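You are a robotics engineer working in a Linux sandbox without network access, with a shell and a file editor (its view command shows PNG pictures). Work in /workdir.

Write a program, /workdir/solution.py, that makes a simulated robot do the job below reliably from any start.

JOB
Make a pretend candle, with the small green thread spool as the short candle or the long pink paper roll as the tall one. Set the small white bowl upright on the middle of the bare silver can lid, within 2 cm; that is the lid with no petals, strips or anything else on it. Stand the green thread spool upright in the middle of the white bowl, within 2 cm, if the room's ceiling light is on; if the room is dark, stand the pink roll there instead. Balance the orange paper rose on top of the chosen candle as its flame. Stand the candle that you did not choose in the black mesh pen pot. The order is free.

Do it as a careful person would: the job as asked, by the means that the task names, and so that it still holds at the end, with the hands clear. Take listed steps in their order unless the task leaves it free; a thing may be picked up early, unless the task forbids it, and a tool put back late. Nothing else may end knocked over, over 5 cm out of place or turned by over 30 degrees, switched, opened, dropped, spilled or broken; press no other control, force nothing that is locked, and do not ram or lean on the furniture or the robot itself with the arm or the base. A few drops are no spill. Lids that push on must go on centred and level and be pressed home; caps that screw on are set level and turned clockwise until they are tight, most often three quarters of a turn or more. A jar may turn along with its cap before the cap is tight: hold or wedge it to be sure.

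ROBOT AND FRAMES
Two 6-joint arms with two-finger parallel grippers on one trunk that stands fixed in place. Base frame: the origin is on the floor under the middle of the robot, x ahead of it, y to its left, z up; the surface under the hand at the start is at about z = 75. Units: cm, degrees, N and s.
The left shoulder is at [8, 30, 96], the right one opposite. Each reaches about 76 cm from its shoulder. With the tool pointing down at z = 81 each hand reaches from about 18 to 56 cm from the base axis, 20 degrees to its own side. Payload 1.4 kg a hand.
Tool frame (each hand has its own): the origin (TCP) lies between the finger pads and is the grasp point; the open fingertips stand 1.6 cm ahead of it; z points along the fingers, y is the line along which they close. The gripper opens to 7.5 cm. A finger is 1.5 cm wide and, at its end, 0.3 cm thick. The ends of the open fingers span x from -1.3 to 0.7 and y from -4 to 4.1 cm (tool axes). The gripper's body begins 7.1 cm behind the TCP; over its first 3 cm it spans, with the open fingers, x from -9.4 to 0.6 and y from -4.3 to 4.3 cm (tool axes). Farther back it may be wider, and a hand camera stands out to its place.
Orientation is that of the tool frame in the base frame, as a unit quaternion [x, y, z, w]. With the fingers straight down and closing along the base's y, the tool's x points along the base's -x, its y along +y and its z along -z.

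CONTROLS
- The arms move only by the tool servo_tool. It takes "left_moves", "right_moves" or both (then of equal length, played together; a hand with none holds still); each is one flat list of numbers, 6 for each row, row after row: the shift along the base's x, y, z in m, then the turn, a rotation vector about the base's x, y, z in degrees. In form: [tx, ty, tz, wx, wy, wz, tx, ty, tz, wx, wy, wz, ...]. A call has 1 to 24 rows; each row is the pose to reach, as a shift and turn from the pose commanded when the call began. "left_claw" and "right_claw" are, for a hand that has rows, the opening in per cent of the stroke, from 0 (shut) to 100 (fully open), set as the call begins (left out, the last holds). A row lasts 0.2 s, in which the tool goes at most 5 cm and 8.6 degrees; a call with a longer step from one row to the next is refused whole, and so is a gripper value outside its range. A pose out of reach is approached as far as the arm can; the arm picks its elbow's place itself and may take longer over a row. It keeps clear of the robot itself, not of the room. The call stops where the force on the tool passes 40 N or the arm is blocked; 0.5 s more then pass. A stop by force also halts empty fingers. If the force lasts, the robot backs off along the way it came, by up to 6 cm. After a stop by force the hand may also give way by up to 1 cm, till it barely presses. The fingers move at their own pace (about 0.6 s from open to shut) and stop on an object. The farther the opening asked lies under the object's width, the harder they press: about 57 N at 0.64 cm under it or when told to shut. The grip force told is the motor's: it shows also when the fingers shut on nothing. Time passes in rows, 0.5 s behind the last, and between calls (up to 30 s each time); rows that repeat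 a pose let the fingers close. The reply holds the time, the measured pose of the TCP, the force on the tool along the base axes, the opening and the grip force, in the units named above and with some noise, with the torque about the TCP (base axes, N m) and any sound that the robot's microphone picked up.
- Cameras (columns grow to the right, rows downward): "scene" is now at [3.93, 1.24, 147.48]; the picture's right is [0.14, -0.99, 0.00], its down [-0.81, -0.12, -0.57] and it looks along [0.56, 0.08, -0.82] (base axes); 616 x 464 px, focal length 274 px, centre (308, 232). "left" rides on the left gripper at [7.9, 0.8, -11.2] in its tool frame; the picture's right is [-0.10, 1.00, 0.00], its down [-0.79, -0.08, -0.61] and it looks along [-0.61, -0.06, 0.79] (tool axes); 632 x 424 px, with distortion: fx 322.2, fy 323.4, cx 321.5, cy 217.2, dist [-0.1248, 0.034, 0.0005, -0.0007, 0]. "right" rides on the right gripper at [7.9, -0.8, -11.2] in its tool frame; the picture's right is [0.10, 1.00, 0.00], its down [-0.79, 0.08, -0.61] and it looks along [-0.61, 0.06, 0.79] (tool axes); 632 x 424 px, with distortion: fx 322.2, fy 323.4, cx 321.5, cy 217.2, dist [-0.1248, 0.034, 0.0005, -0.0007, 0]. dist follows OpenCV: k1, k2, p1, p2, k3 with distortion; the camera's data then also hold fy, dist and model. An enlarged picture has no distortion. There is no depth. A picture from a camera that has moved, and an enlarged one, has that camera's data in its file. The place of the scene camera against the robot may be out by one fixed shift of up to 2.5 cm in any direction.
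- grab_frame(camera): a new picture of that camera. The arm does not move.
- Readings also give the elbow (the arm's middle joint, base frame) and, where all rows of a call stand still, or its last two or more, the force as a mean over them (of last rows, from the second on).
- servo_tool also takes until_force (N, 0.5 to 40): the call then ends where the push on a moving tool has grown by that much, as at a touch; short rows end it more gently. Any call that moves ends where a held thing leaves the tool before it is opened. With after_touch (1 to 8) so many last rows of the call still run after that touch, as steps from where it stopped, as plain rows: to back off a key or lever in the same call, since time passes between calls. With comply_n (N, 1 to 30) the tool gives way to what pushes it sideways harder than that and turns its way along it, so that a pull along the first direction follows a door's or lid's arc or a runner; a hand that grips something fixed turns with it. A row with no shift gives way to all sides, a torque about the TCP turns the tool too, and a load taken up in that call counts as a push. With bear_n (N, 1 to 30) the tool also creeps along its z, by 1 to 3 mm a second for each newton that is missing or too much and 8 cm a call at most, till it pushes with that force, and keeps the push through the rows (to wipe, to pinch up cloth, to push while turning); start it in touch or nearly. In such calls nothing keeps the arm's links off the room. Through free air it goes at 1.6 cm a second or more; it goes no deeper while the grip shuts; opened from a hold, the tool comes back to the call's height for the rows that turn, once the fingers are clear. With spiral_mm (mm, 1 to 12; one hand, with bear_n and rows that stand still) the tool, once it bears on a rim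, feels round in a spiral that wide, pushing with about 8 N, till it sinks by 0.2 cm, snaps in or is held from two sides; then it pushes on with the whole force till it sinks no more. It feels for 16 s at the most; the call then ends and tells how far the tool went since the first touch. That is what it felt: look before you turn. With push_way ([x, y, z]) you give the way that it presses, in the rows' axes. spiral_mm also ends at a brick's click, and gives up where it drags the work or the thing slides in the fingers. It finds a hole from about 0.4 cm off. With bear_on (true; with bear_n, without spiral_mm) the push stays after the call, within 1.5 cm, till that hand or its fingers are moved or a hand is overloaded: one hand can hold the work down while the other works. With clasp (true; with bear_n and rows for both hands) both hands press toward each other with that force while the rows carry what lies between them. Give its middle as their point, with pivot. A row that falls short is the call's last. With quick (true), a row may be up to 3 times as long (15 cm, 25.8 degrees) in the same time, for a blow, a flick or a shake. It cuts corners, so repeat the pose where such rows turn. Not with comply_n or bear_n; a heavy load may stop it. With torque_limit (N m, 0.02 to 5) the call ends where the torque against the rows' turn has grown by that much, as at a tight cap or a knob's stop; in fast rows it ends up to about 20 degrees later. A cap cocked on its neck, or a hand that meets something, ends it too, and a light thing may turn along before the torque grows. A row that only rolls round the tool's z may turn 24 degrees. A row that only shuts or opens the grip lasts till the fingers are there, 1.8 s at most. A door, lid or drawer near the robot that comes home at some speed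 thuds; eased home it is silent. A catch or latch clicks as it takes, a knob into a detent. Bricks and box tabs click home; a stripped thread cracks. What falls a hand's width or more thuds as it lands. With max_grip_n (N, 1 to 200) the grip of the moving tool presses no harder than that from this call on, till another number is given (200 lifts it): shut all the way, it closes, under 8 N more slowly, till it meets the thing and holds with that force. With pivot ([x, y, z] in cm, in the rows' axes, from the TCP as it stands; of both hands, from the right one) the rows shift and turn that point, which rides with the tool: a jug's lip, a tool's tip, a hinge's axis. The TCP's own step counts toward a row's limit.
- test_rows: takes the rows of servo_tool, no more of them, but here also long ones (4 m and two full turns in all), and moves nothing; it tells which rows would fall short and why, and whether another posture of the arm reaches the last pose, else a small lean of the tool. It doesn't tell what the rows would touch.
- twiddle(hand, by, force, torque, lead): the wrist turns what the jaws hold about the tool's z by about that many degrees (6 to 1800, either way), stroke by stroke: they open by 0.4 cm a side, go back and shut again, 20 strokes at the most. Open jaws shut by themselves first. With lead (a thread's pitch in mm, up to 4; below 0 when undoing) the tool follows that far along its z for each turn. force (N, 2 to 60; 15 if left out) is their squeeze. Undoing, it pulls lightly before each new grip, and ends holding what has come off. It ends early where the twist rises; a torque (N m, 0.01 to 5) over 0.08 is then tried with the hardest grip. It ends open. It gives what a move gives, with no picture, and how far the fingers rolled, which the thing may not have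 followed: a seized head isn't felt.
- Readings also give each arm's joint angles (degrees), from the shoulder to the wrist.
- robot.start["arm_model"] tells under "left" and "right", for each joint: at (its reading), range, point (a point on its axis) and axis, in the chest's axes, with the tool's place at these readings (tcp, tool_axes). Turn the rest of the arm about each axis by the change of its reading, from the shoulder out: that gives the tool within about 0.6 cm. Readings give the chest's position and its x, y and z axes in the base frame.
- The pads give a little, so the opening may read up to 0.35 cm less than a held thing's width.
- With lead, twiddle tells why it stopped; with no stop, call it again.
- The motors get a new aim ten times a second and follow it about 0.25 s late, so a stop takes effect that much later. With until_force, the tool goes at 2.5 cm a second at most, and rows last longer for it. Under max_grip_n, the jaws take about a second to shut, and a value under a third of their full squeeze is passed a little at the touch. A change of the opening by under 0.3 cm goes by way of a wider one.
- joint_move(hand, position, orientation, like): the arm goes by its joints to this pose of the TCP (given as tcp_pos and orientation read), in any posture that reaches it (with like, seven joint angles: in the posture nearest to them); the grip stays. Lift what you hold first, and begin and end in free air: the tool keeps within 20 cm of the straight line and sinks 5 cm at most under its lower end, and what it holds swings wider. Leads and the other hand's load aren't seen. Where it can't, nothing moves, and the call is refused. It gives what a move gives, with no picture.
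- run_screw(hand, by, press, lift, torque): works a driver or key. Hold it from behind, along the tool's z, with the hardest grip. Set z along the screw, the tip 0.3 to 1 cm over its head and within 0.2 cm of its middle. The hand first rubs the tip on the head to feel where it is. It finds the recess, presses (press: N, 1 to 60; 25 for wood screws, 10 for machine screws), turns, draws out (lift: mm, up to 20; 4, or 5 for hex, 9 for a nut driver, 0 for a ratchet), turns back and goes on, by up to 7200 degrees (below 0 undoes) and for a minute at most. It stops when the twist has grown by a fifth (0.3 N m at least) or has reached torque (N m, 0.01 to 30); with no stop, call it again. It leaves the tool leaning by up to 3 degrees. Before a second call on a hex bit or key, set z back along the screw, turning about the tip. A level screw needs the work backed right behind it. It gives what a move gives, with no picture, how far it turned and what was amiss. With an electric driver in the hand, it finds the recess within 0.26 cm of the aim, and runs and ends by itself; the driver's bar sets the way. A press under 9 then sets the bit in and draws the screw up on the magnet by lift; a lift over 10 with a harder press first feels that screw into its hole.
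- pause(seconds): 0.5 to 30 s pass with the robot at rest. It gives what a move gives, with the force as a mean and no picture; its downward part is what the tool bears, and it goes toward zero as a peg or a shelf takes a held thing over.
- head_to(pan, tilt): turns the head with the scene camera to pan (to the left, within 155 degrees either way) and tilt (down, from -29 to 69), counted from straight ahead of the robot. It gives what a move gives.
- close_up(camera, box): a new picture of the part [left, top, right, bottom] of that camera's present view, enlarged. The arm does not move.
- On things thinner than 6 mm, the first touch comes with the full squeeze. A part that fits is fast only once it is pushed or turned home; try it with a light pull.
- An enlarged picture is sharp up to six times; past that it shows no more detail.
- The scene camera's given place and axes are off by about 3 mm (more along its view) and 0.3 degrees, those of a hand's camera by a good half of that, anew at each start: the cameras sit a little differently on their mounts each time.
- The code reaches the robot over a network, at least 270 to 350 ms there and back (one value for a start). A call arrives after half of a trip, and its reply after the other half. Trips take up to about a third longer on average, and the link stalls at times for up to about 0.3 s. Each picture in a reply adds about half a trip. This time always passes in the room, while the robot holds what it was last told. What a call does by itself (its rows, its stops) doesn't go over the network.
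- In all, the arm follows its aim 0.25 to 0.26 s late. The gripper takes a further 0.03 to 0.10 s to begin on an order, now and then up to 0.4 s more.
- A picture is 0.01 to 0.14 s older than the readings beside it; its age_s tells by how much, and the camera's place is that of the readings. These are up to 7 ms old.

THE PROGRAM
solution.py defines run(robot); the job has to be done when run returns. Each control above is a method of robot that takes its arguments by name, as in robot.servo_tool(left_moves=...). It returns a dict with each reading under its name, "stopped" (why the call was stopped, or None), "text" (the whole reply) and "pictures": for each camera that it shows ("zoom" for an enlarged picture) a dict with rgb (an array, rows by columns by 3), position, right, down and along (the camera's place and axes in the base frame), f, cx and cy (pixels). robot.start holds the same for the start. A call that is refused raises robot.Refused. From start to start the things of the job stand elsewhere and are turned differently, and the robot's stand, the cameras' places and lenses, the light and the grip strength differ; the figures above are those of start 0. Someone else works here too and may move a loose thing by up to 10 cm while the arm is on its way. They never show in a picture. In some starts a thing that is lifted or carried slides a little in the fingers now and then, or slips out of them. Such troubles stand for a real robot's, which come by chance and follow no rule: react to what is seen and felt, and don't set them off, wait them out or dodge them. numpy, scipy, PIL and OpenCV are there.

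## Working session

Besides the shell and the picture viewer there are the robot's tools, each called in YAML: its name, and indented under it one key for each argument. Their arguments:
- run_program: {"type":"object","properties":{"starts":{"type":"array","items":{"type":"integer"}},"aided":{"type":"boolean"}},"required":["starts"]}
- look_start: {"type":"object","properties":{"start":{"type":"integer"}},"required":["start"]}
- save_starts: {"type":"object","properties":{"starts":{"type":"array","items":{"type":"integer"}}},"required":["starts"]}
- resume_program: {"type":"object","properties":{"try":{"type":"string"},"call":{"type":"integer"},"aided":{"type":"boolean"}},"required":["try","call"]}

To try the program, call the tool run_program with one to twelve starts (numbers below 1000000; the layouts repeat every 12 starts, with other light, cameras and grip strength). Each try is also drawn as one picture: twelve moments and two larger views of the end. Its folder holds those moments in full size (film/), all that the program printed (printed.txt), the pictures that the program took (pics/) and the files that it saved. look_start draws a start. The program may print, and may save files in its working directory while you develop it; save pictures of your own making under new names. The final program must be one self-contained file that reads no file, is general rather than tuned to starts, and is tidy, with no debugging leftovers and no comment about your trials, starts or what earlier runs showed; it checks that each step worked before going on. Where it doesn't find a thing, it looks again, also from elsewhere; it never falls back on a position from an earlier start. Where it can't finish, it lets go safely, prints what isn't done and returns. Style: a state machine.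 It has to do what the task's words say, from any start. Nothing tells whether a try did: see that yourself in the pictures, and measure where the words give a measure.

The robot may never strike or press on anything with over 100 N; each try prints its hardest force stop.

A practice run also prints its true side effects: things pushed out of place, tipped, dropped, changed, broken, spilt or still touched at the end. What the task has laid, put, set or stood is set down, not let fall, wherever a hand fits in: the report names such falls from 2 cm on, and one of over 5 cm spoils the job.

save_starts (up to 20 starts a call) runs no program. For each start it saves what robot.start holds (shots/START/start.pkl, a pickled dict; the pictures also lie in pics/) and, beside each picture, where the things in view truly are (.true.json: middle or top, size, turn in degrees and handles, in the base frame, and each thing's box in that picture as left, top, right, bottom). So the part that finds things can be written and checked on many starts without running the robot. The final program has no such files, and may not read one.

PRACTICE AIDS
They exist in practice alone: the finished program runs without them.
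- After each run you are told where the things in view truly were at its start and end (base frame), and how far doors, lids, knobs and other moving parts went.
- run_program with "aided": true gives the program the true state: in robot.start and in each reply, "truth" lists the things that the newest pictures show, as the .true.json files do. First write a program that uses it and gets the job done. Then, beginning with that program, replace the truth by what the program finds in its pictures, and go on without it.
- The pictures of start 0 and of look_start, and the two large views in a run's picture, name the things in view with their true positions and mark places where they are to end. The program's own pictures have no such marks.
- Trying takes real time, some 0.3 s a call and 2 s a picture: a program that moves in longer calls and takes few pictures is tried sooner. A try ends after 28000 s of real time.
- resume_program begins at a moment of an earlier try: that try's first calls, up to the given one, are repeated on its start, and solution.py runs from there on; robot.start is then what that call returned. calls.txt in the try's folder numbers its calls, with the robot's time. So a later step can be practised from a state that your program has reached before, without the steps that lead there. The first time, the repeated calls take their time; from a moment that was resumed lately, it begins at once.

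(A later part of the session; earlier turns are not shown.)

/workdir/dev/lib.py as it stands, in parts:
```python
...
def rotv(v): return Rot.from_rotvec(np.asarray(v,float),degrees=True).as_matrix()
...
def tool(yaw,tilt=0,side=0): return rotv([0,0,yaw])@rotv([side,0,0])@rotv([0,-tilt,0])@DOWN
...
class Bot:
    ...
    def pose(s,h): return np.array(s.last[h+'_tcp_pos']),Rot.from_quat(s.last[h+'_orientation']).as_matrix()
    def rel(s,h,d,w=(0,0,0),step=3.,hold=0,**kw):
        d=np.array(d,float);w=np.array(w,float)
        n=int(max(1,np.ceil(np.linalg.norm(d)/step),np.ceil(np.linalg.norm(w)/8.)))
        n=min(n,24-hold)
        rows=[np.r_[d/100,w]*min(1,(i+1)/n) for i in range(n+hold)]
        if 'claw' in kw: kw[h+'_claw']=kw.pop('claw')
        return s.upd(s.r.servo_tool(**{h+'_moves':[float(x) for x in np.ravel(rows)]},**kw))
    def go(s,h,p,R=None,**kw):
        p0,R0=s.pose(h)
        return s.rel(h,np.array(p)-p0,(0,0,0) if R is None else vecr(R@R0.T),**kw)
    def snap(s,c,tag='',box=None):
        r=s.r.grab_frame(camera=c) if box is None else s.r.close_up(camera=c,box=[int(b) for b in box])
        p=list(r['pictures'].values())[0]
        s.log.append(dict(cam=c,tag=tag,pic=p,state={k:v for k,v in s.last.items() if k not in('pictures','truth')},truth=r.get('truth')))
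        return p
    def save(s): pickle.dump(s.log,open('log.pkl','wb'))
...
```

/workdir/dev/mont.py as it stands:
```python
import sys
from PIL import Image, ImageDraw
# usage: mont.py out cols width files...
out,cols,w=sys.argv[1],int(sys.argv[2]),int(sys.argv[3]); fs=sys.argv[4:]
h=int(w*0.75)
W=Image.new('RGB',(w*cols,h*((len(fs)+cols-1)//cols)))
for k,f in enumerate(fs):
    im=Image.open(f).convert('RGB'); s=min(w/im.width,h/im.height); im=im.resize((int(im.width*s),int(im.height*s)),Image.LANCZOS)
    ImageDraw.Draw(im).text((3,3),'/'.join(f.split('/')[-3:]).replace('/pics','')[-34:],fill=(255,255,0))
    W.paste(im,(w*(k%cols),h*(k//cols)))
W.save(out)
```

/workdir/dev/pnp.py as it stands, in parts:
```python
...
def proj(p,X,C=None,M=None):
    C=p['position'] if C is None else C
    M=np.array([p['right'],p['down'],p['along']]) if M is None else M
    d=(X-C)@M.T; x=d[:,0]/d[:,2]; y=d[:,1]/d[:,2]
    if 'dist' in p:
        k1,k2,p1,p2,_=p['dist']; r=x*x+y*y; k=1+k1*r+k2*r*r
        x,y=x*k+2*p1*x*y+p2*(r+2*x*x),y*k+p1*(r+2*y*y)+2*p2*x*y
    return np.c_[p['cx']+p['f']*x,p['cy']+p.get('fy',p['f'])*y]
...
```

View /workdir/pics/a.png

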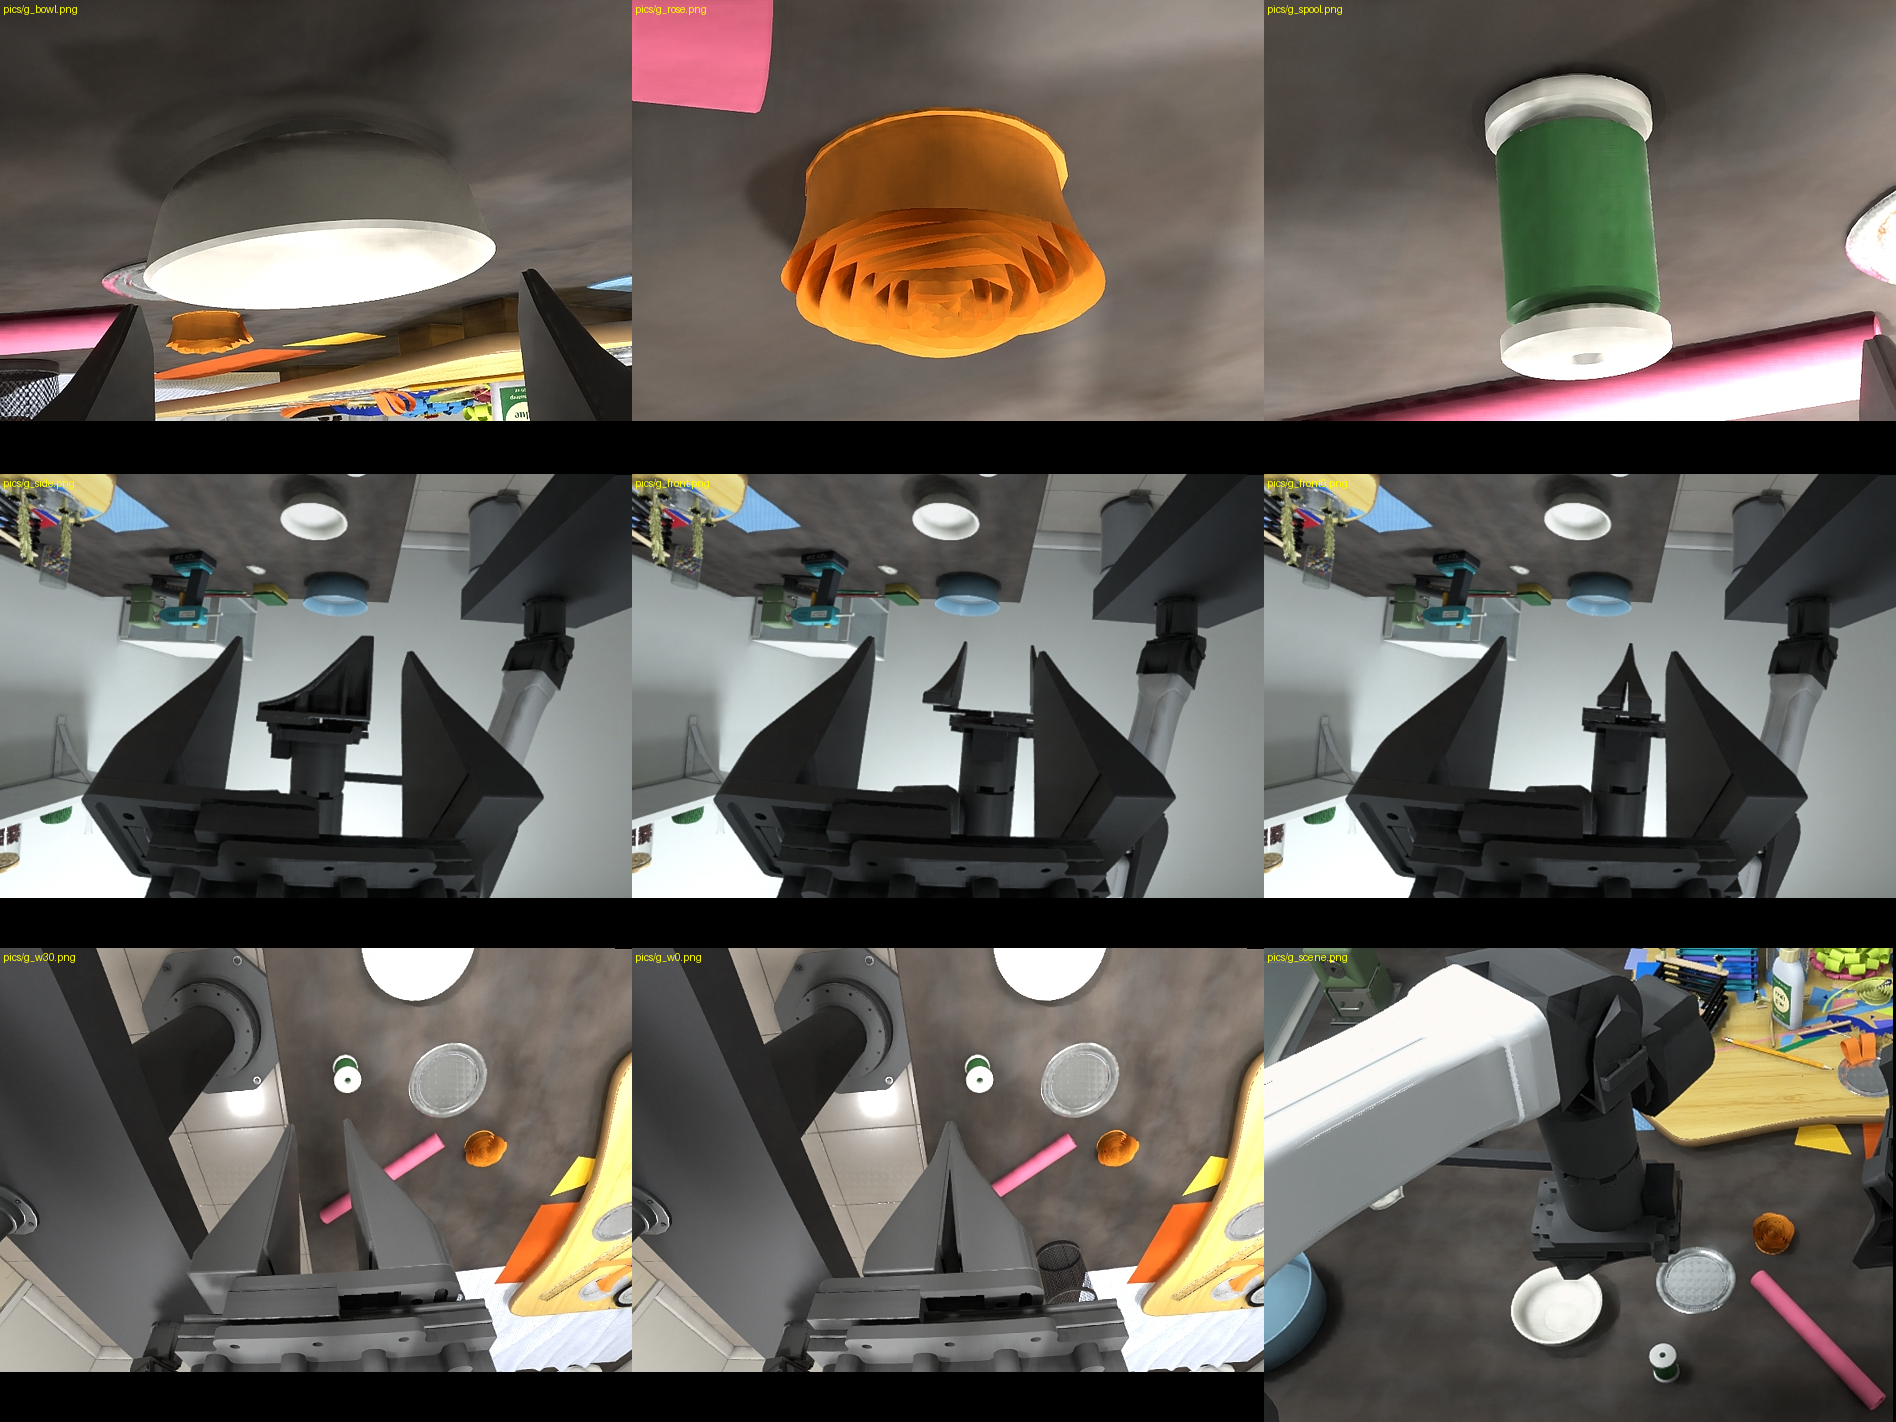

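```bash
cd /workdir; cat > solution.py <<'EOF'
import sys; sys.path.insert(0,'/workdir/dev')
from lib import *
def run(robot):
    b=Bot(robot); out=open('o.txt','w')
    def P(*a): print(*a,file=out,flush=True)
    def st(h): l=b.last; return f"{b.pose(h)[0].round(2)} F{l[h+'_ft_force']} w{l[h+'_gripper_width']} g{l[h+'_gripper_force']} {l['stopped'] or ''}"
    robot.head_to(pan=0,tilt=58)
    h='left'; R=tool(0,15)
    b.go(h,(45,34,84),R)
    for tgt in [(45,34,82),(45.3,34,82),(45.3,34.3,82),(45,34,82),(45,34,81.7),(44.7,33.7,81.7)]:
        s=''
        for k in range(5):
            b.go(h,tgt,R); e=b.pose(h)[0]-tgt; s+=f' {e.round(2)}'
            if np.linalg.norm(e)<0.1: break
        P(tgt,s)
    b.go(h,(45,34,78),R); P(st(h))
    for k in range(9):
        b.rel(h,(0,0,-.3),hold=2); P('down',st(h),b.last.get('left_mean force'))
    b.go(h,(45,34,82),R); b.go(h,(45,34,79),R); P(st(h))
    b.rel(h,(0,0,-4),step=.3,until_force=3); P('until3',st(h))
    b.go(h,(45,34,88),R)
    def settle(h,p,R):
        for k in range(3):
            b.go(h,p,R)
            if np.linalg.norm(b.pose(h)[0]-p)<.2: break
    for name,p,R,g in [('spool',(37.5,8.9,78.2),tool(-34,10),15),('rose',(55.6,-3,77.2),tool(-34,30),10)]:
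        p=np.array(p)
        b.go(h,p+[0,0,10],R); b.snap(h,name+'_hi'); settle(h,p+[0,0,4],R); b.snap(h,name+'_pre'); settle(h,p,R); b.snap(h,name+'_at')
        b.rel(h,(0,0,0),claw=0,max_grip_n=g); P(name,st(h)); b.snap(h,name+'_shut')
        b.rel(h,(0,0,5)); P(name,st(h)); b.snap(h,name+'_up'); b.snap('scene',name)
        settle(h,p,R); b.rel(h,(0,0,0),claw=100); b.rel(h,(0,0,10))
    R=tool(-13,15,-15); p=np.array([44.2,21.2,78.2])+rotv([0,0,-13])@[-.5,4.65,0]; name='bowl'
    b.go(h,p+[0,0,10],R,claw=50); b.snap(h,name+'_hi'); settle(h,p+[0,0,4],R); b.snap(h,name+'_pre'); settle(h,p,R); b.snap(h,name+'_at')
    b.rel(h,(0,0,0),claw=0,max_grip_n=30); P(name,st(h)); b.snap(h,name+'_shut')
    b.rel(h,(0,0,5)); P(name,st(h)); b.snap(h,name+'_up'); b.snap('scene',name)
    settle(h,p,R); b.rel(h,(0,0,0),claw=50); b.rel(h,(0,0,10))
    h='right'; R=tool(39,10); p=np.array([41.4,-7.6,77.2]); name='roll'
    b.rel(h,(0,0,6)); b.go(h,p+[0,0,10],R,claw=65); b.snap(h,name+'_hi'); settle(h,p+[0,0,4],R); b.snap(h,name+'_pre'); settle(h,p,R); b.snap(h,name+'_at')
    b.rel(h,(0,0,0),claw=0,max_grip_n=15); P(name,st(h)); b.snap(h,name+'_shut')
    b.rel(h,(0,0,5)); P(name,st(h)); b.snap(h,name+'_up'); b.snap('scene',name)
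    settle(h,p,R); b.rel(h,(0,0,0),claw=50); b.rel(h,(0,0,10))
    for e in b.log:
        if e['cam']=='scene': P(e['tag'],[(t['centre'],t['tilt']) for t in e['truth'] if t['name'].endswith(e['tag']) and 'tilt' in t][0])
    b.save()
EOF
```

```text
(no output)
```

run_program:
  starts: [0]
  aided: true

```text
start 0: the program ran to its end; ended at 137 s after 114 calls; force stops 0; side effects: none; picture: runs/008_start0/film.png
truly, at the start (base frame, cm): bowl middle [44.2, 21.2, 76.9], turned -67.0 degrees; bare can lid middle [49.7, 6.2, 75.1], turned 176.0 degrees; thread spool middle [37.5, 8.9, 77.1], turned 36.0 degrees; bead bowl top [44.2, 21.2, 75.7], turned -67.0 degrees; paper rose middle [55.6, -3.0, 76.2], turned -34.0 degrees; paper roll middle [41.4, -7.6, 76.1], turned 39.0 degrees; pen pot middle [50.8, -26.4, 79.9], turned -47.0 degrees; water bowl middle [44.0, 56.0, 77.8], turned -90.0 degrees; paper sheet middle [72.0, -27.0, 75.1]; glue gun middle [77.1, 40.4, 83.8], turned 10.0 degrees; battery pack middle [75.0, 40.0, 76.1], turned 10.0 degrees; sponge middle [62.5, 60.0, 76.6]; paper sheet middle [73.3, -9.9, 75.0]; paper scrap middle [77.4, 15.0, 79.0]; wiping cloth middle [79.9, 20.3, 75.1]; paper scrap middle [79.2, 12.5, 79.0]
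truly, at the end (base frame, cm): bowl middle [44.4, 21.5, 76.9], turned -70.0 degrees; bare can lid middle [49.7, 6.2, 75.1], turned 176.0 degrees; thread spool middle [37.6, 9.1, 77.1], turned 36.0 degrees; bead bowl top [44.4, 21.5, 75.7], turned -70.0 degrees; paper rose middle [55.9, -3.0, 76.2], turned -34.0 degrees; paper roll middle [41.6, -7.6, 76.1], turned 39.0 degrees; pen pot middle [50.8, -26.4, 79.9], turned -47.0 degrees; water bowl middle [44.0, 56.0, 77.8], turned -90.0 degrees; glue gun middle [77.1, 40.4, 83.8], turned 10.0 degrees; paper sheet middle [73.3, -9.9, 75.0]; battery pack middle [75.0, 40.0, 76.1], turned 10.0 degrees; wiping cloth middle [79.9, 20.3, 75.1]; paper sheet middle [72.0, -27.0, 75.1]; sponge middle [62.5, 60.0, 76.6]; tassel stand middle [82.2, 11.7, 83.8], turned -90.0 degrees; can lid with two petals middle [81.0, -16.9, 79.1], turned -90.0 degrees
truly, parts that move: hot glue stick slides from 0 (shut) to 44 (open) mm: 0 at the start, 0 to 0 on the way, 0 at the end; glue gun switch slides from 0 (shut) to 12 (open) mm: 0 at the start, 0 to 0 on the way, 0 at the end
```

```bash
cd /workdir; cat runs/008_start0/o.txt; python3 -c "
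import pickle
from PIL import Image
L=pickle.load(open('runs/008_start0/log.pkl','rb'))
for e in L:
    if e['cam']!='scene': Image.fromarray(e['pic']['rgb']).save(f'pics/g_{e[\"tag\"]}.png')
"; python3 dev/mont.py pics/a.png 4 420 pics/g_{spool,rose,bowl,roll}_pre.png pics/g_{spool,rose,bowl,roll}_at.png pics/g_{spool,rose,bowl,roll}_up.png
```

```text
(45, 34, 82)  [-0.24  0.03 -0.13] [-0.17  0.01 -0.23] [ 0.25 -0.08  0.06] [ 0.17  0.   -0.02] [-0.12 -0.04 -0.22]
(45.3, 34, 82)  [-0.3  -0.03 -0.16] [0.16 0.03 0.22] [0.12 0.   0.22] [-0.02  0.04  0.03]
(45.3, 34.3, 82)  [-0.05 -0.17 -0.05] [-0.04 -0.02 -0.03]
(45, 34, 82)  [ 0.19  0.18 -0.16] [-0.16  0.08 -0.46] [-0.06 -0.01 -0.01]
(45, 34, 81.7)  [ 0.08 -0.01  0.18] [-0.08 -0.01  0.23] [-0.06 -0.02  0.23] [-0.04 -0.02  0.01]
(44.7, 33.7, 81.7)  [ 0.28  0.14 -0.05] [-0.2  -0.01 -0.38] [-0.2  -0.08 -0.31] [-0.1  -0.14 -0.18] [ 0.07 -0.05  0.14]
[45.48 34.09 79.08] F[-0.5, -1.5, 1.8] w7.49 g0.1 
down [45.55 34.12 78.85] F[0.0, -0.7, 1.5] w7.49 g0.1  [-0.74, -0.58, 2.49]
down [45.57 34.1  78.53] F[0.2, 0.0, 1.5] w7.49 g0.1  [0.09, -0.73, 2.07]
down [45.65 34.12 78.22] F[-0.2, -0.5, 1.6] w7.49 g0.0  [0.37, -0.01, 2.09]
down [45.59 34.13 77.85] F[-1.1, -1.3, 1.6] w7.49 g0.1  [-0.77, -0.13, 2.32]
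down [45.58 34.13 77.61] F[-0.7, -0.2, 1.8] w7.49 g0.1  [0.14, -0.16, 1.79]
down [45.59 34.14 77.3 ] F[-0.2, -0.1, 0.9] w7.49 g0.0  [0.48, -0.32, 2.15]
down [45.55 34.11 77.05] F[0.6, 0.1, 2.2] w7.49 g0.0  [0.1, -0.69, 2.04]
down [45.55 34.14 76.7 ] F[0.1, -0.2, 2.2] w7.49 g0.0  [-0.2, -0.51, 1.94]
down [45.53 34.16 76.65] F[-0.1, -0.1, 3.2] w7.49 g0.1  [0.08, -0.31, 3.95]
[45.57 33.99 80.14] F[-2.2, 0.3, 2.1] w7.49 g0.0 
until3 [45.17 34.05 79.45] F[-3.8, -0.4, 0.0] w7.49 g0.1 stopped in row 3 (left hand): the force on the tool changed by as much as was asked; the commanded pose now lies on the row's line, as far along as the tool got
spool [37.32  9.08 77.77] F[0.8, 0.6, 1.6] w2.54 g9.3 
spool [37.24  9.24 81.96] F[0.6, -0.2, -3.7] w2.54 g9.4 
rose [55.68 -2.96 77.17] F[-6.3, 3.5, 0.7] w5.15 g11.8 
rose [55.14 -2.52 80.09] F[-6.1, 2.8, -1.3] w5.15 g11.9 
bowl [44.69 25.72 78.29] F[-3.8, 0.1, 3.2] w0.48 g56.6 
bowl [44.18 25.79 82.21] F[1.6, 0.4, -2.5] w0.5 g29.6 
roll [41.21 -7.62 76.94] F[-1.9, -0.3, 0.9] w2.07 g12.8 
roll [40.85 -7.92 80.95] F[-0.7, 0.3, -2.5] w2.07 g13.0 
spool ([37.5, 9.2, 81.3], 1)
rose ([55.1, -2.5, 79.1], 2)
bowl ([43.6, 21.5, 80.7], 3)
roll ([41.0, -7.9, 80.0], 1)
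```

View /workdir/pics/a.png

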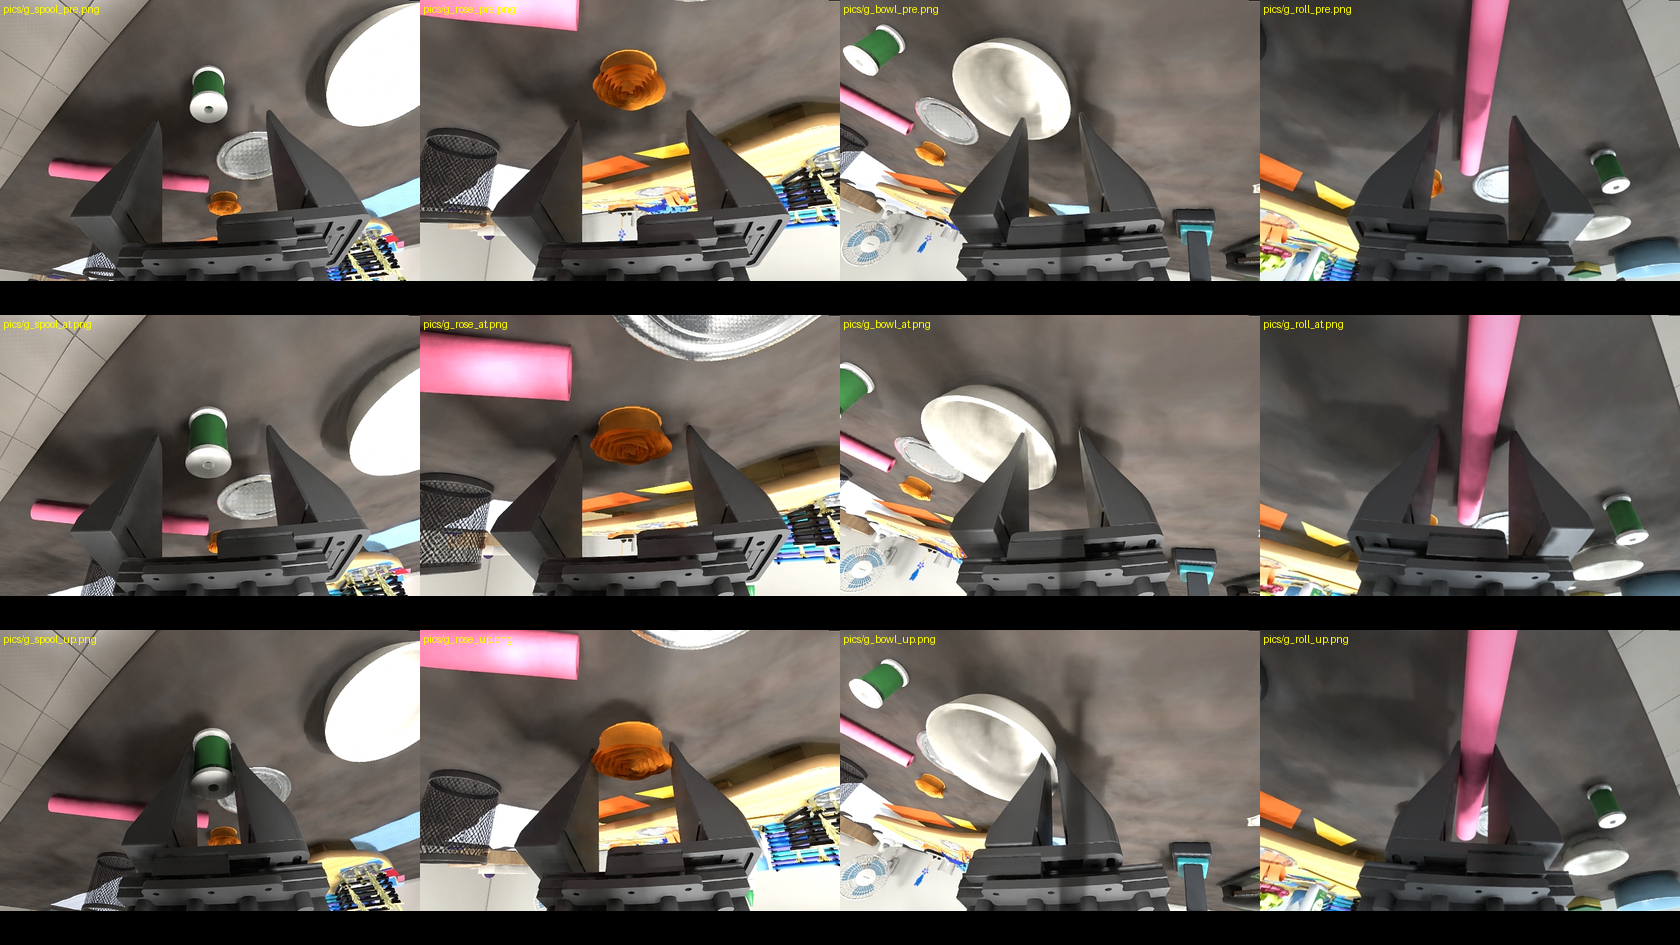

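```bash
cd /workdir; cat > solution.py <<'EOF'
import sys; sys.path.insert(0,'/workdir/dev')
from lib import *
from pnp import proj
def run(robot):
    b=Bot(robot)
    for h,s in(('left',1),('right',-1)):
        b.rel(h,(0,0,6)); b.go(h,(27,44*s,101),tool(25*s,15))
    robot.head_to(pan=0,tilt=60)
    p=b.snap('scene','raw')
    for y0,y1 in((-54,12),(-12,54)):
        u=proj(p,np.array([[x,y,75.] for x in(20,70) for y in(y0,y1)]))
        b.snap('scene','tile',np.r_[np.maximum(u.min(0),0),np.minimum(u.max(0),[616,464])])
    T={t['name']:t for t in b.log[0]['truth']}
    u,v=proj(p,np.array([T['pen pot']['centre']]))[0]; k=p['f']*0.2
    b.snap('scene','pot',[u-k,v-.75*k,u+k,v+.75*k])
    b.save()
EOF
```

```text
(no output)
```

run_program:
  starts: [0,1,2,3,4,5,6,7,8,9,10,11]
  aided: true

```text
start 0: the program ran to its end; ended at 11 s after 9 calls; force stops 0; side effects: none; picture: runs/009_start0/film.png
truly, at the start (base frame, cm): bowl middle [44.2, 21.2, 76.9], turned -67.0 degrees; bare can lid middle [49.7, 6.2, 75.1], turned 176.0 degrees; thread spool middle [37.5, 8.9, 77.1], turned 36.0 degrees; bead bowl top [44.2, 21.2, 75.7], turned -67.0 degrees; paper rose middle [55.6, -3.0, 76.2], turned -34.0 degrees; paper roll middle [41.4, -7.6, 76.1], turned 39.0 degrees; pen pot middle [50.8, -26.4, 79.9], turned -47.0 degrees; water bowl middle [44.0, 56.0, 77.8], turned -90.0 degrees; paper sheet middle [72.0, -27.0, 75.1]; glue gun middle [77.1, 40.4, 83.8], turned 10.0 degrees; battery pack middle [75.0, 40.0, 76.1], turned 10.0 degrees; sponge middle [62.5, 60.0, 76.6]; paper sheet middle [73.3, -9.9, 75.0]; paper scrap middle [77.4, 15.0, 79.0]; wiping cloth middle [79.9, 20.3, 75.1]; paper scrap middle [79.2, 12.5,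 79.0]
truly, at the end (base frame, cm): bowl middle [44.2, 21.2, 76.9], turned -67.0 degrees; bare can lid middle [49.7, 6.2, 75.1], turned 176.0 degrees; thread spool middle [37.5, 8.9, 77.1], turned 36.0 degrees; bead bowl top [44.2, 21.2, 75.7], turned -67.0 degrees; paper rose middle [55.6, -3.0, 76.2], turned -34.0 degrees; paper roll middle [41.4, -7.6, 76.1], turned 39.0 degrees; pen pot middle [50.8, -26.4, 79.9], turned -47.0 degrees; water bowl middle [44.0, 56.0, 77.8], turned -90.0 degrees; hot glue stick middle [68.1, 38.8, 88.4], slid to 0.0 (shut 0.0, open 4.4)
truly, parts that move: hot glue stick slides from 0 (shut) to 44 (open) mm: 0 at the start, 0 to 0 on the way, 0 at the end

start 1: the program ran to its end; ended at 11 s after 9 calls; force stops 0; side effects: none; picture: runs/009_start1/film.png
truly, at the start (base frame, cm): bowl middle [48.0, 34.3, 76.9], turned 71.0 degrees; bare can lid middle [50.0, 6.0, 75.1], turned 91.0 degrees; thread spool middle [45.7, 24.2, 77.1], turned -104.0 degrees; bead bowl top [48.0, 34.3, 75.7], turned 71.0 degrees; paper rose middle [50.7, -13.0, 76.2], turned 54.0 degrees; paper roll middle [34.5, -5.4, 76.1], turned 102.0 degrees; pen pot middle [45.5, -30.2, 79.9], turned -42.0 degrees; water bowl middle [39.0, 56.0, 77.8], turned -90.0 degrees; paper sheet middle [67.0, -27.0, 75.1]; glue gun middle [72.1, 40.4, 83.8], turned 10.0 degrees; battery pack middle [70.0, 40.0, 76.1], turned 10.0 degrees; sponge middle [57.5, 60.0, 76.6]; paper scrap middle [72.4, 15.0, 79.0]; paper sheet middle [68.3, -9.9, 75.0]; wiping cloth middle [74.9, 20.3, 75.1]; can lid with two petals middle [76.0, -16.9, 79.1], turned -90.0 degrees
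truly, at the end (base frame, cm): bowl middle [48.0, 34.3, 76.9], turned 71.0 degrees; bare can lid middle [50.0, 6.0, 75.1], turned 91.0 degrees; thread spool middle [45.7, 24.2, 77.1], turned -104.0 degrees; bead bowl top [48.0, 34.3, 75.7], turned 71.0 degrees; paper rose middle [50.7, -13.0, 76.2], turned 54.0 degrees; paper roll middle [34.5, -5.4, 76.1], turned 102.0 degrees; pen pot middle [45.5, -30.2, 79.9], turned -42.0 degrees; water bowl middle [39.0, 56.0, 77.8], turned -90.0 degrees; sponge middle [57.5, 60.0, 76.6]
truly, parts that move: hot glue stick slides from 0 (shut) to 44 (open) mm: 0 at the start, 0 to 0 on the way, 0 at the end

start 2: the program ran to its end; ended at 11 s after 9 calls; force stops 0; side effects: none; picture: runs/009_start2/film.png
truly, at the start (base frame, cm): bowl middle [54.5, 8.5, 76.9], turned 9.0 degrees; bare can lid middle [49.1, -4.3, 75.1], turned 26.0 degrees; thread spool middle [44.6, 15.0, 77.1], turned -62.0 degrees; bead bowl top [54.5, 8.5, 75.7], turned 9.0 degrees; paper rose middle [48.5, -19.8, 76.2], turned -83.0 degrees; paper roll middle [32.2, -6.0, 76.1], turned 80.0 degrees; pen pot middle [45.2, -37.1, 79.9], turned 23.0 degrees; water bowl middle [44.0, 51.0, 77.8], turned -90.0 degrees; paper sheet middle [72.0, -32.0, 75.1]; glue gun middle [77.1, 35.4, 83.8], turned 10.0 degrees; sponge middle [62.5, 55.0, 76.6]; battery pack middle [75.0, 35.0, 76.1], turned 10.0 degrees; paper sheet middle [73.3, -14.9, 75.0]; can lid with two petals middle [81.0, -21.9, 79.1], turned -90.0 degrees; paper scrap middle [77.4, 10.0, 79.0]; ruler middle [83.5, -30.4, 79.1], turned -121.0 degrees
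truly, at the end (base frame, cm): bowl middle [54.5, 8.5, 76.9], turned 9.0 degrees; bare can lid middle [49.1, -4.3, 75.1], turned 26.0 degrees; thread spool middle [44.6, 15.0, 77.1], turned -62.0 degrees; bead bowl top [54.5, 8.5, 75.7], turned 9.0 degrees; paper rose middle [48.5, -19.8, 76.2], turned -83.0 degrees; paper roll middle [32.2, -6.0, 76.1], turned 80.0 degrees; pen pot middle [45.2, -37.1, 79.9], turned 23.0 degrees; water bowl middle [44.0, 51.0, 77.8], turned -90.0 degrees; sponge middle [62.5, 55.0, 76.6]
truly, parts that move: hot glue stick slides from 0 (shut) to 44 (open) mm: 0 at the start, 0 to 0 on the way, 0 at the end

start 3: the program ran to its end; ended at 11 s after 9 calls; force stops 0; side effects: none; picture: runs/009_start3/film.png
truly, at the start (base frame, cm): bowl middle [43.0, 25.5, 76.9], turned -94.0 degrees; bare can lid middle [43.6, 12.1, 75.1], turned -13.0 degrees; thread spool middle [33.9, 25.5, 77.1], turned 137.0 degrees; bead bowl top [43.0, 25.5, 75.7], turned -94.0 degrees; paper rose middle [47.1, -10.2, 76.2], turned 17.0 degrees; paper roll middle [35.0, -6.0, 76.1], turned -90.0 degrees; pen pot middle [50.7, -22.6, 79.9], turned 107.0 degrees; water bowl middle [39.0, 56.0, 77.8], turned -90.0 degrees; paper sheet middle [67.0, -27.0, 75.1]; glue gun middle [72.1, 40.4, 83.8], turned 10.0 degrees; battery pack middle [70.0, 40.0, 76.1], turned 10.0 degrees; sponge middle [57.5, 60.0, 76.6]; paper scrap middle [72.4, 15.0, 79.0]; paper sheet middle [68.3, -9.9, 75.0]; wiping cloth middle [74.9, 20.3, 75.1]; paper scrap middle [74.2, 12.5, 79.0]
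truly, at the end (base frame, cm): bowl middle [43.0, 25.5, 76.9], turned -94.0 degrees; bare can lid middle [43.6, 12.1, 75.1], turned -13.0 degrees; thread spool middle [33.9, 25.5, 77.1], turned 137.0 degrees; bead bowl top [43.0, 25.5, 75.7], turned -94.0 degrees; paper rose middle [47.1, -10.2, 76.2], turned 17.0 degrees; paper roll middle [35.0, -6.0, 76.1], turned -90.0 degrees; pen pot middle [50.7, -22.6, 79.9], turned 107.0 degrees; water bowl middle [39.0, 56.0, 77.8], turned -90.0 degrees; hot glue stick middle [63.1, 38.8, 88.4], slid to 0.0 (shut 0.0, open 4.4); sponge middle [57.5, 60.0, 76.6]
truly, parts that move: hot glue stick slides from 0 (shut) to 44 (open) mm: 0 at the start, 0 to 0 on the way, 0 at the end

start 4: the program ran to its end; ended at 11 s after 9 calls; force stops 0; side effects: none; picture: runs/009_start4/film.png
truly, at the start (base frame, cm): bowl middle [44.4, 28.9, 76.9], turned 146.0 degrees; bare can lid middle [47.4, 14.2, 75.1], turned 102.0 degrees; thread spool middle [28.4, 11.4, 77.1], turned 156.0 degrees; bead bowl top [44.4, 28.9, 75.7], turned 146.0 degrees; paper rose middle [48.1, -3.8, 76.2], turned -116.0 degrees; paper roll middle [32.8, -5.7, 76.1], turned 33.0 degrees; pen pot middle [43.1, -23.0, 79.9], turned 17.0 degrees; water bowl middle [39.0, 56.0, 77.8], turned -90.0 degrees; glue gun switch middle [67.0, 39.5, 90.7], slid to 0.0 (shut 0.0, open 1.2); paper sheet middle [67.0, -27.0, 75.1]; glue gun middle [72.1, 40.4, 83.8], turned 10.0 degrees; battery pack middle [70.0, 40.0, 76.1], turned 10.0 degrees; sponge middle [57.5, 60.0, 76.6]; paper scrap middle [72.4, 15.0, 79.0]; paper sheet middle [68.3, -9.9, 75.0]; wiping cloth middle [74.9, 20.3, 75.1]
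truly, at the end (base frame, cm): bowl middle [44.4, 28.9, 76.9], turned 146.0 degrees; bare can lid middle [47.4, 14.2, 75.1], turned 102.0 degrees; thread spool middle [28.4, 11.4, 77.1], turned 156.0 degrees; bead bowl top [44.4, 28.9, 75.7], turned 146.0 degrees; paper rose middle [48.1, -3.8, 76.2], turned -116.0 degrees; paper roll middle [32.8, -5.7, 76.1], turned 33.0 degrees; pen pot middle [43.1, -23.0, 79.9], turned 17.0 degrees; water bowl middle [39.0, 56.0, 77.8], turned -90.0 degrees; hot glue stick middle [63.1, 38.8, 88.4], slid to 0.0 (shut 0.0, open 4.4); glue gun switch middle [67.0, 39.5, 90.7], slid to 0.0 (shut 0.0, open 1.2); sponge middle [57.5, 60.0, 76.6]
truly, parts that move: glue gun switch slides from 0 (shut) to 12 (open) mm: 0 at the start, 0 to 0 on the way, 0 at the end; hot glue stick slides from 0 (shut) to 44 (open) mm: 0 at the start, 0 to 0 on the way, 0 at the end

start 5: the program ran to its end; ended at 10 s after 9 calls; force stops 0; side effects: none; picture: runs/009_start5/film.png
truly, at the start (base frame, cm): bowl middle [39.5, 27.9, 76.9], turned -24.0 degrees; bare can lid middle [48.3, 7.7, 75.1], turned 164.0 degrees; thread spool middle [27.4, 22.7, 77.1], turned 7.0 degrees; bead bowl top [39.5, 27.9, 75.7], turned -24.0 degrees; paper rose middle [50.8, -7.8, 76.2], turned 101.0 degrees; paper roll middle [35.8, -16.5, 76.1], turned 99.0 degrees; pen pot middle [45.4, -21.9, 79.9], turned 62.0 degrees; water bowl middle [39.0, 56.0, 77.8], turned -90.0 degrees; paper sheet middle [67.0, -27.0, 75.1]; glue gun middle [72.1, 40.4, 83.8], turned 10.0 degrees; battery pack middle [70.0, 40.0, 76.1], turned 10.0 degrees; sponge middle [57.5, 60.0, 76.6]; paper sheet middle [68.3, -9.9, 75.0]; paper scrap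 middle [72.4, 15.0, 79.0]; wiping cloth middle [74.9, 20.3, 75.1]; can lid with two petals middle [76.0, -16.9, 79.1], turned -90.0 degrees
truly, at the end (base frame, cm): bowl middle [39.5, 27.9, 76.9], turned -24.0 degrees; bare can lid middle [48.3, 7.7, 75.1], turned 164.0 degrees; thread spool middle [27.4, 22.7, 77.1], turned 7.0 degrees; bead bowl top [39.5, 27.9, 75.7], turned -24.0 degrees; paper rose middle [50.8, -7.8, 76.2], turned 101.0 degrees; paper roll middle [35.8, -16.5, 76.1], turned 99.0 degrees; pen pot middle [45.4, -21.9, 79.9], turned 62.0 degrees; water bowl middle [39.0, 56.0, 77.8], turned -90.0 degrees; sponge middle [57.5, 60.0, 76.6]
truly, parts that move: hot glue stick slides from 0 (shut) to 44 (open) mm: 0 at the start, 0 to 0 on the way, 0 at the end; glue gun switch slides from 0 (shut) to 12 (open) mm: 0 at the start, 0 to 0 on the way, 0 at the end

start 6: the program ran to its end; ended at 11 s after 9 calls; force stops 0; side effects: none; picture: runs/009_start6/film.png
truly, at the start (base frame, cm): bowl middle [44.0, 26.0, 76.9], turned 133.0 degrees; bare can lid middle [43.9, 11.0, 75.1], turned -98.0 degrees; thread spool middle [30.9, 21.5, 77.1], turned 153.0 degrees; bead bowl top [44.0, 26.0, 75.7], turned 133.0 degrees; paper rose middle [35.8, -20.9, 76.2], turned 117.0 degrees; paper roll middle [27.5, -4.3, 76.1], turned -45.0 degrees; pen pot middle [32.7, -29.9, 79.9], turned 2.0 degrees; water bowl middle [34.0, 51.0, 77.8], turned -90.0 degrees; glue gun middle [67.1, 35.4, 83.8], turned 10.0 degrees; paper sheet middle [62.0, -32.0, 75.1]; battery pack middle [65.0, 35.0, 76.1], turned 10.0 degrees; sponge middle [52.5, 55.0, 76.6]; paper sheet middle [63.3, -14.9, 75.0]; can lid with two petals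 middle [71.0, -21.9, 79.1], turned -90.0 degrees; ruler middle [73.5, -30.4, 79.1], turned -121.0 degrees; paper scrap middle [67.4, 10.0, 79.0]
truly, at the end (base frame, cm): bowl middle [44.0, 26.0, 76.9], turned 133.0 degrees; bare can lid middle [43.9, 11.0, 75.1], turned -98.0 degrees; thread spool middle [30.9, 21.5, 77.1], turned 153.0 degrees; bead bowl top [44.0, 26.0, 75.7], turned 133.0 degrees; paper rose middle [35.8, -20.9, 76.2], turned 117.0 degrees; paper roll middle [27.5, -4.3, 76.1], turned -45.0 degrees; pen pot middle [32.7, -29.9, 79.9], turned 2.0 degrees; water bowl middle [34.0, 51.0, 77.8], turned -90.0 degrees; sponge middle [52.5, 55.0, 76.6]; glue gun middle [67.1, 35.4, 83.8], turned 10.0 degrees; paper sheet middle [62.0, -32.0, 75.1]
truly, parts that move: hot glue stick slides from 0 (shut) to 44 (open) mm: 0 at the start, 0 to 0 on the way, 0 at the end; glue gun switch slides from 0 (shut) to 12 (open) mm: 0 at the start, 0 to 0 on the way, 0 at the end

start 7: the program ran to its end; ended at 11 s after 9 calls; force stops 0; side effects: none; picture: runs/009_start7/film.png
truly, at the start (base frame, cm): bowl middle [51.2, 8.4, 76.9], turned 164.0 degrees; bare can lid middle [35.0, -3.2, 75.1], turned 97.0 degrees; thread spool middle [38.9, 10.3, 77.1], turned -50.0 degrees; bead bowl top [51.2, 8.4, 75.7], turned 164.0 degrees; paper rose middle [45.6, -7.3, 76.2], turned -64.0 degrees; paper roll middle [34.6, -23.0, 76.1], turned -162.0 degrees; pen pot middle [44.3, -41.2, 79.9], turned -160.0 degrees; hot glue stick middle [63.1, 33.8, 88.4], slid to 0.0 (shut 0.0, open 4.4); water bowl middle [39.0, 51.0, 77.8], turned -90.0 degrees; paper sheet middle [67.0, -32.0, 75.1]; glue gun middle [72.1, 35.4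, 83.8], turned 10.0 degrees; sponge middle [57.5, 55.0, 76.6]; battery pack middle [70.0, 35.0, 76.1], turned 10.0 degrees; paper sheet middle [68.3, -14.9, 75.0]; can lid with two petals middle [76.0, -21.9, 79.1], turned -90.0 degrees; paper scrap middle [72.4, 10.0, 79.0]
truly, at the end (base frame, cm): bowl middle [51.2, 8.4, 76.9], turned 164.0 degrees; bare can lid middle [35.0, -3.2, 75.1], turned 97.0 degrees; thread spool middle [38.9, 10.3, 77.1], turned -50.0 degrees; bead bowl top [51.2, 8.4, 75.7], turned 164.0 degrees; paper rose middle [45.6, -7.3, 76.2], turned -64.0 degrees; paper roll middle [34.6, -23.0, 76.1], turned -162.0 degrees; pen pot middle [44.3, -41.2, 79.9], turned -160.0 degrees; water bowl middle [39.0, 51.0, 77.8], turned -90.0 degrees; sponge middle [57.5, 55.0, 76.6]
truly, parts that move: hot glue stick slides from 0 (shut) to 44 (open) mm: 0 at the start, 0 to 0 on the way, 0 at the end

start 8: the program ran to its end; ended at 11 s after 9 calls; force stops 0; side effects: none; picture: runs/009_start8/film.png
truly, at the start (base frame, cm): bowl middle [50.6, 22.5, 76.9], turned 2.0 degrees; bare can lid middle [36.3, 2.6, 75.1], turned -80.0 degrees; thread spool middle [41.6, 21.3, 77.1], turned -76.0 degrees; bead bowl top [50.6, 22.5, 75.7], turned 2.0 degrees; paper rose middle [50.9, -11.5, 76.2], turned 70.0 degrees; paper roll middle [32.3, -22.3, 76.1], turned 114.0 degrees; pen pot middle [46.0, -33.0, 79.9], turned 144.0 degrees; hot glue stick middle [63.1, 33.8, 88.4], slid to 0.0 (shut 0.0, open 4.4); water bowl middle [39.0, 51.0, 77.8], turned -90.0 degrees; paper sheet middle [67.0, -32.0, 75.1]; glue gun middle [72.1, 35.4, 83.8], turned 10.0 degrees; battery pack middle [70.0, 35.0, 76.1], turned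 10.0 degrees; sponge middle [57.5, 55.0, 76.6]; paper sheet middle [68.3, -14.9, 75.0]; can lid with two petals middle [76.0, -21.9, 79.1], turned -90.0 degrees; paper scrap middle [72.4, 10.0, 79.0]
truly, at the end (base frame, cm): bowl middle [50.6, 22.5, 76.9], turned 2.0 degrees; bare can lid middle [36.3, 2.6, 75.1], turned -80.0 degrees; thread spool middle [41.6, 21.3, 77.1], turned -76.0 degrees; bead bowl top [50.6, 22.5, 75.7], turned 2.0 degrees; paper rose middle [50.9, -11.5, 76.2], turned 70.0 degrees; paper roll middle [32.3, -22.3, 76.1], turned 114.0 degrees; pen pot middle [46.0, -33.0, 79.9], turned 144.0 degrees; water bowl middle [39.0, 51.0, 77.8], turned -90.0 degrees; sponge middle [57.5, 55.0, 76.6]
truly, parts that move: hot glue stick slides from 0 (shut) to 44 (open) mm: 0 at the start, 0 to 0 on the way, 0 at the end; glue gun switch slides from 0 (shut) to 12 (open) mm: 0 at the start, 0 to 0 on the way, 0 at the end

start 9: the program ran to its end; ended at 12 s after 9 calls; force stops 0; side effects: none; picture: runs/009_start9/film.png
truly, at the start (base frame, cm): bowl middle [46.5, 16.2, 76.9], turned -21.0 degrees; bare can lid middle [35.6, 1.4, 75.1], turned 127.0 degrees; thread spool middle [26.5, 16.8, 77.1], turned -121.0 degrees; bead bowl top [46.5, 16.2, 75.7], turned -21.0 degrees; paper rose middle [49.3, -5.5, 76.2], turned 56.0 degrees; paper roll middle [36.7, -25.6, 76.1], turned -47.0 degrees; pen pot middle [45.1, -43.1, 79.9], turned -116.0 degrees; hot glue stick middle [63.1, 33.8, 88.4], slid to 0.0 (shut 0.0, open 4.4); water bowl middle [39.0, 51.0, 77.8], turned -90.0 degrees; paper sheet middle [67.0, -32.0, 75.1]; glue gun middle [72.1, 35.4, 83.8], turned 10.0 degrees; sponge middle [57.5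, 55.0, 76.6]; battery pack middle [70.0, 35.0, 76.1], turned 10.0 degrees; paper sheet middle [68.3, -14.9, 75.0]; can lid with two petals middle [76.0, -21.9, 79.1], turned -90.0 degrees; paper scrap middle [72.4, 10.0, 79.0]
truly, at the end (base frame, cm): bowl middle [46.5, 16.2, 76.9], turned -21.0 degrees; bare can lid middle [35.6, 1.4, 75.1], turned 127.0 degrees; thread spool middle [26.5, 16.8, 77.1], turned -121.0 degrees; bead bowl top [46.5, 16.2, 75.7], turned -21.0 degrees; paper rose middle [49.3, -5.5, 76.2], turned 56.0 degrees; paper roll middle [36.7, -25.6, 76.1], turned -47.0 degrees; pen pot middle [45.1, -43.1, 79.9], turned -116.0 degrees; water bowl middle [39.0, 51.0, 77.8], turned -90.0 degrees; hot glue stick middle [63.1, 33.8, 88.4], slid to 0.0 (shut 0.0, open 4.4); sponge middle [57.5, 55.0, 76.6]
truly, parts that move: hot glue stick slides from 0 (shut) to 44 (open) mm: 0 at the start, 0 to 0 on the way, 0 at the end

start 10: the program ran to its end; ended at 10 s after 9 calls; force stops 0; side effects: none; picture: runs/009_start10/film.png
truly, at the start (base frame, cm): bowl middle [36.3, 23.5, 76.9], turned -96.0 degrees; bare can lid middle [45.6, 6.7, 75.1], turned -64.0 degrees; thread spool middle [28.7, 6.5, 77.1], turned 50.0 degrees; bead bowl top [36.3, 23.5, 75.7], turned -96.0 degrees; paper rose middle [48.3, -12.3, 76.2], turned 180.0 degrees; paper roll middle [32.9, -11.4, 76.1], turned -8.0 degrees; pen pot middle [39.9, -27.2, 79.9], turned -170.0 degrees; water bowl middle [39.0, 56.0, 77.8], turned -90.0 degrees; glue gun switch middle [67.0, 39.5, 90.7], slid to 0.0 (shut 0.0, open 1.2); paper sheet middle [67.0, -27.0, 75.1]; glue gun middle [72.1, 40.4, 83.8], turned 10.0 degrees; battery pack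 middle [70.0, 40.0, 76.1], turned 10.0 degrees; sponge middle [57.5, 60.0, 76.6]; paper scrap middle [72.4, 15.0, 79.0]; paper sheet middle [68.3, -9.9, 75.0]; wiping cloth middle [74.9, 20.3, 75.1]
truly, at the end (base frame, cm): bowl middle [36.3, 23.5, 76.9], turned -96.0 degrees; bare can lid middle [45.6, 6.7, 75.1], turned -64.0 degrees; thread spool middle [28.7, 6.5, 77.1], turned 50.0 degrees; bead bowl top [36.3, 23.5, 75.7], turned -96.0 degrees; paper rose middle [48.3, -12.3, 76.2], turned 180.0 degrees; paper roll middle [32.9, -11.4, 76.1], turned -8.0 degrees; pen pot middle [39.9, -27.2, 79.9], turned -170.0 degrees; water bowl middle [39.0, 56.0, 77.8], turned -90.0 degrees; hot glue stick middle [63.1, 38.8, 88.4], slid to 0.0 (shut 0.0, open 4.4); glue gun switch middle [67.0, 39.5, 90.7], slid to 0.0 (shut 0.0, open 1.2); sponge middle [57.5, 60.0, 76.6]
truly, parts that move: glue gun switch slides from 0 (shut) to 12 (open) mm: 0 at the start, 0 to 0 on the way, 0 at the end; hot glue stick slides from 0 (shut) to 44 (open) mm: 0 at the start, 0 to 0 on the way, 0 at the end

start 11: the program ran to its end; ended at 10 s after 9 calls; force stops 0; side effects: none; picture: runs/009_start11/film.png
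truly, at the start (base frame, cm): bowl middle [42.9, 37.6, 76.9], turned 33.0 degrees; bare can lid middle [37.4, 9.7, 75.1], turned -72.0 degrees; thread spool middle [43.5, 21.6, 77.1], turned -53.0 degrees; bead bowl top [42.9, 37.6, 75.7], turned 33.0 degrees; paper rose middle [43.8, -3.6, 76.2], turned 165.0 degrees; paper roll middle [27.0, -7.0, 76.1], turned -87.0 degrees; pen pot middle [38.0, -18.4, 79.9], turned 75.0 degrees; glue gun switch middle [62.0, 44.5, 90.7], slid to 0.0 (shut 0.0, open 1.2); paper sheet middle [62.0, -22.0, 75.1]; glue gun middle [67.1, 45.4, 83.8], turned 10.0 degrees; paper scrap middle [67.4, 20.0, 79.0]; water bowl middle [34.0, 61.0, 77.8], turned -90.0 degrees; wiping cloth middle [69.9, 25.3, 75.1]; paper scrap middle [69.2, 17.5, 79.0]; tassel stand middle [72.2, 16.7, 83.8], turned -90.0 degrees; ruler middle [73.5, -20.4, 79.1], turned -121.0 degrees
truly, at the end (base frame, cm): bowl middle [42.9, 37.6, 76.9], turned 33.0 degrees; bare can lid middle [37.4, 9.7, 75.1], turned -72.0 degrees; thread spool middle [43.5, 21.6, 77.1], turned -53.0 degrees; bead bowl top [42.9, 37.6, 75.7], turned 33.0 degrees; paper rose middle [43.8, -3.6, 76.2], turned 165.0 degrees; paper roll middle [27.0, -7.0, 76.1], turned -87.0 degrees; pen pot middle [38.0, -18.4, 79.9], turned 75.0 degrees; water bowl middle [34.0, 61.0, 77.8], turned -90.0 degrees; glue gun switch middle [62.0, 44.5, 90.7], slid to 0.0 (shut 0.0, open 1.2); sponge middle [52.5, 65.0, 76.6]; glue gun middle [67.1, 45.4, 83.8], turned 10.0 degrees
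truly, parts that move: glue gun switch slides from 0 (shut) to 12 (open) mm: 0 at the start, 0 to 0 on the way, 0 at the end; hot glue stick slides from 0 (shut) to 44 (open) mm: 0 at the start, 0 to 0 on the way, 0 at the end
```

```bash
cd /workdir; python3 dev/mont.py pics/a.png 3 500 runs/009_start11/pics/006_scene.png runs/009_start11/pics/00[78]_zoom.png runs/009_start9/pics/00[789]_zoom.png
```

```text
Traceback (most recent call last):
  File "/workdir/dev/mont.py", line 8, in <module>
    im=Image.open(f).convert('RGB'); s=min(w/im.width,h/im.height); im=im.resize((int(im.width*s),int(im.height*s)),Image.LANCZOS)
       ~~~~~~~~~~^^^
    fp = builtins.open(filename, "rb")
FileNotFoundError: [Errno 2] No such file or directory: 'runs/009_start11/pics/006_scene.png'
```

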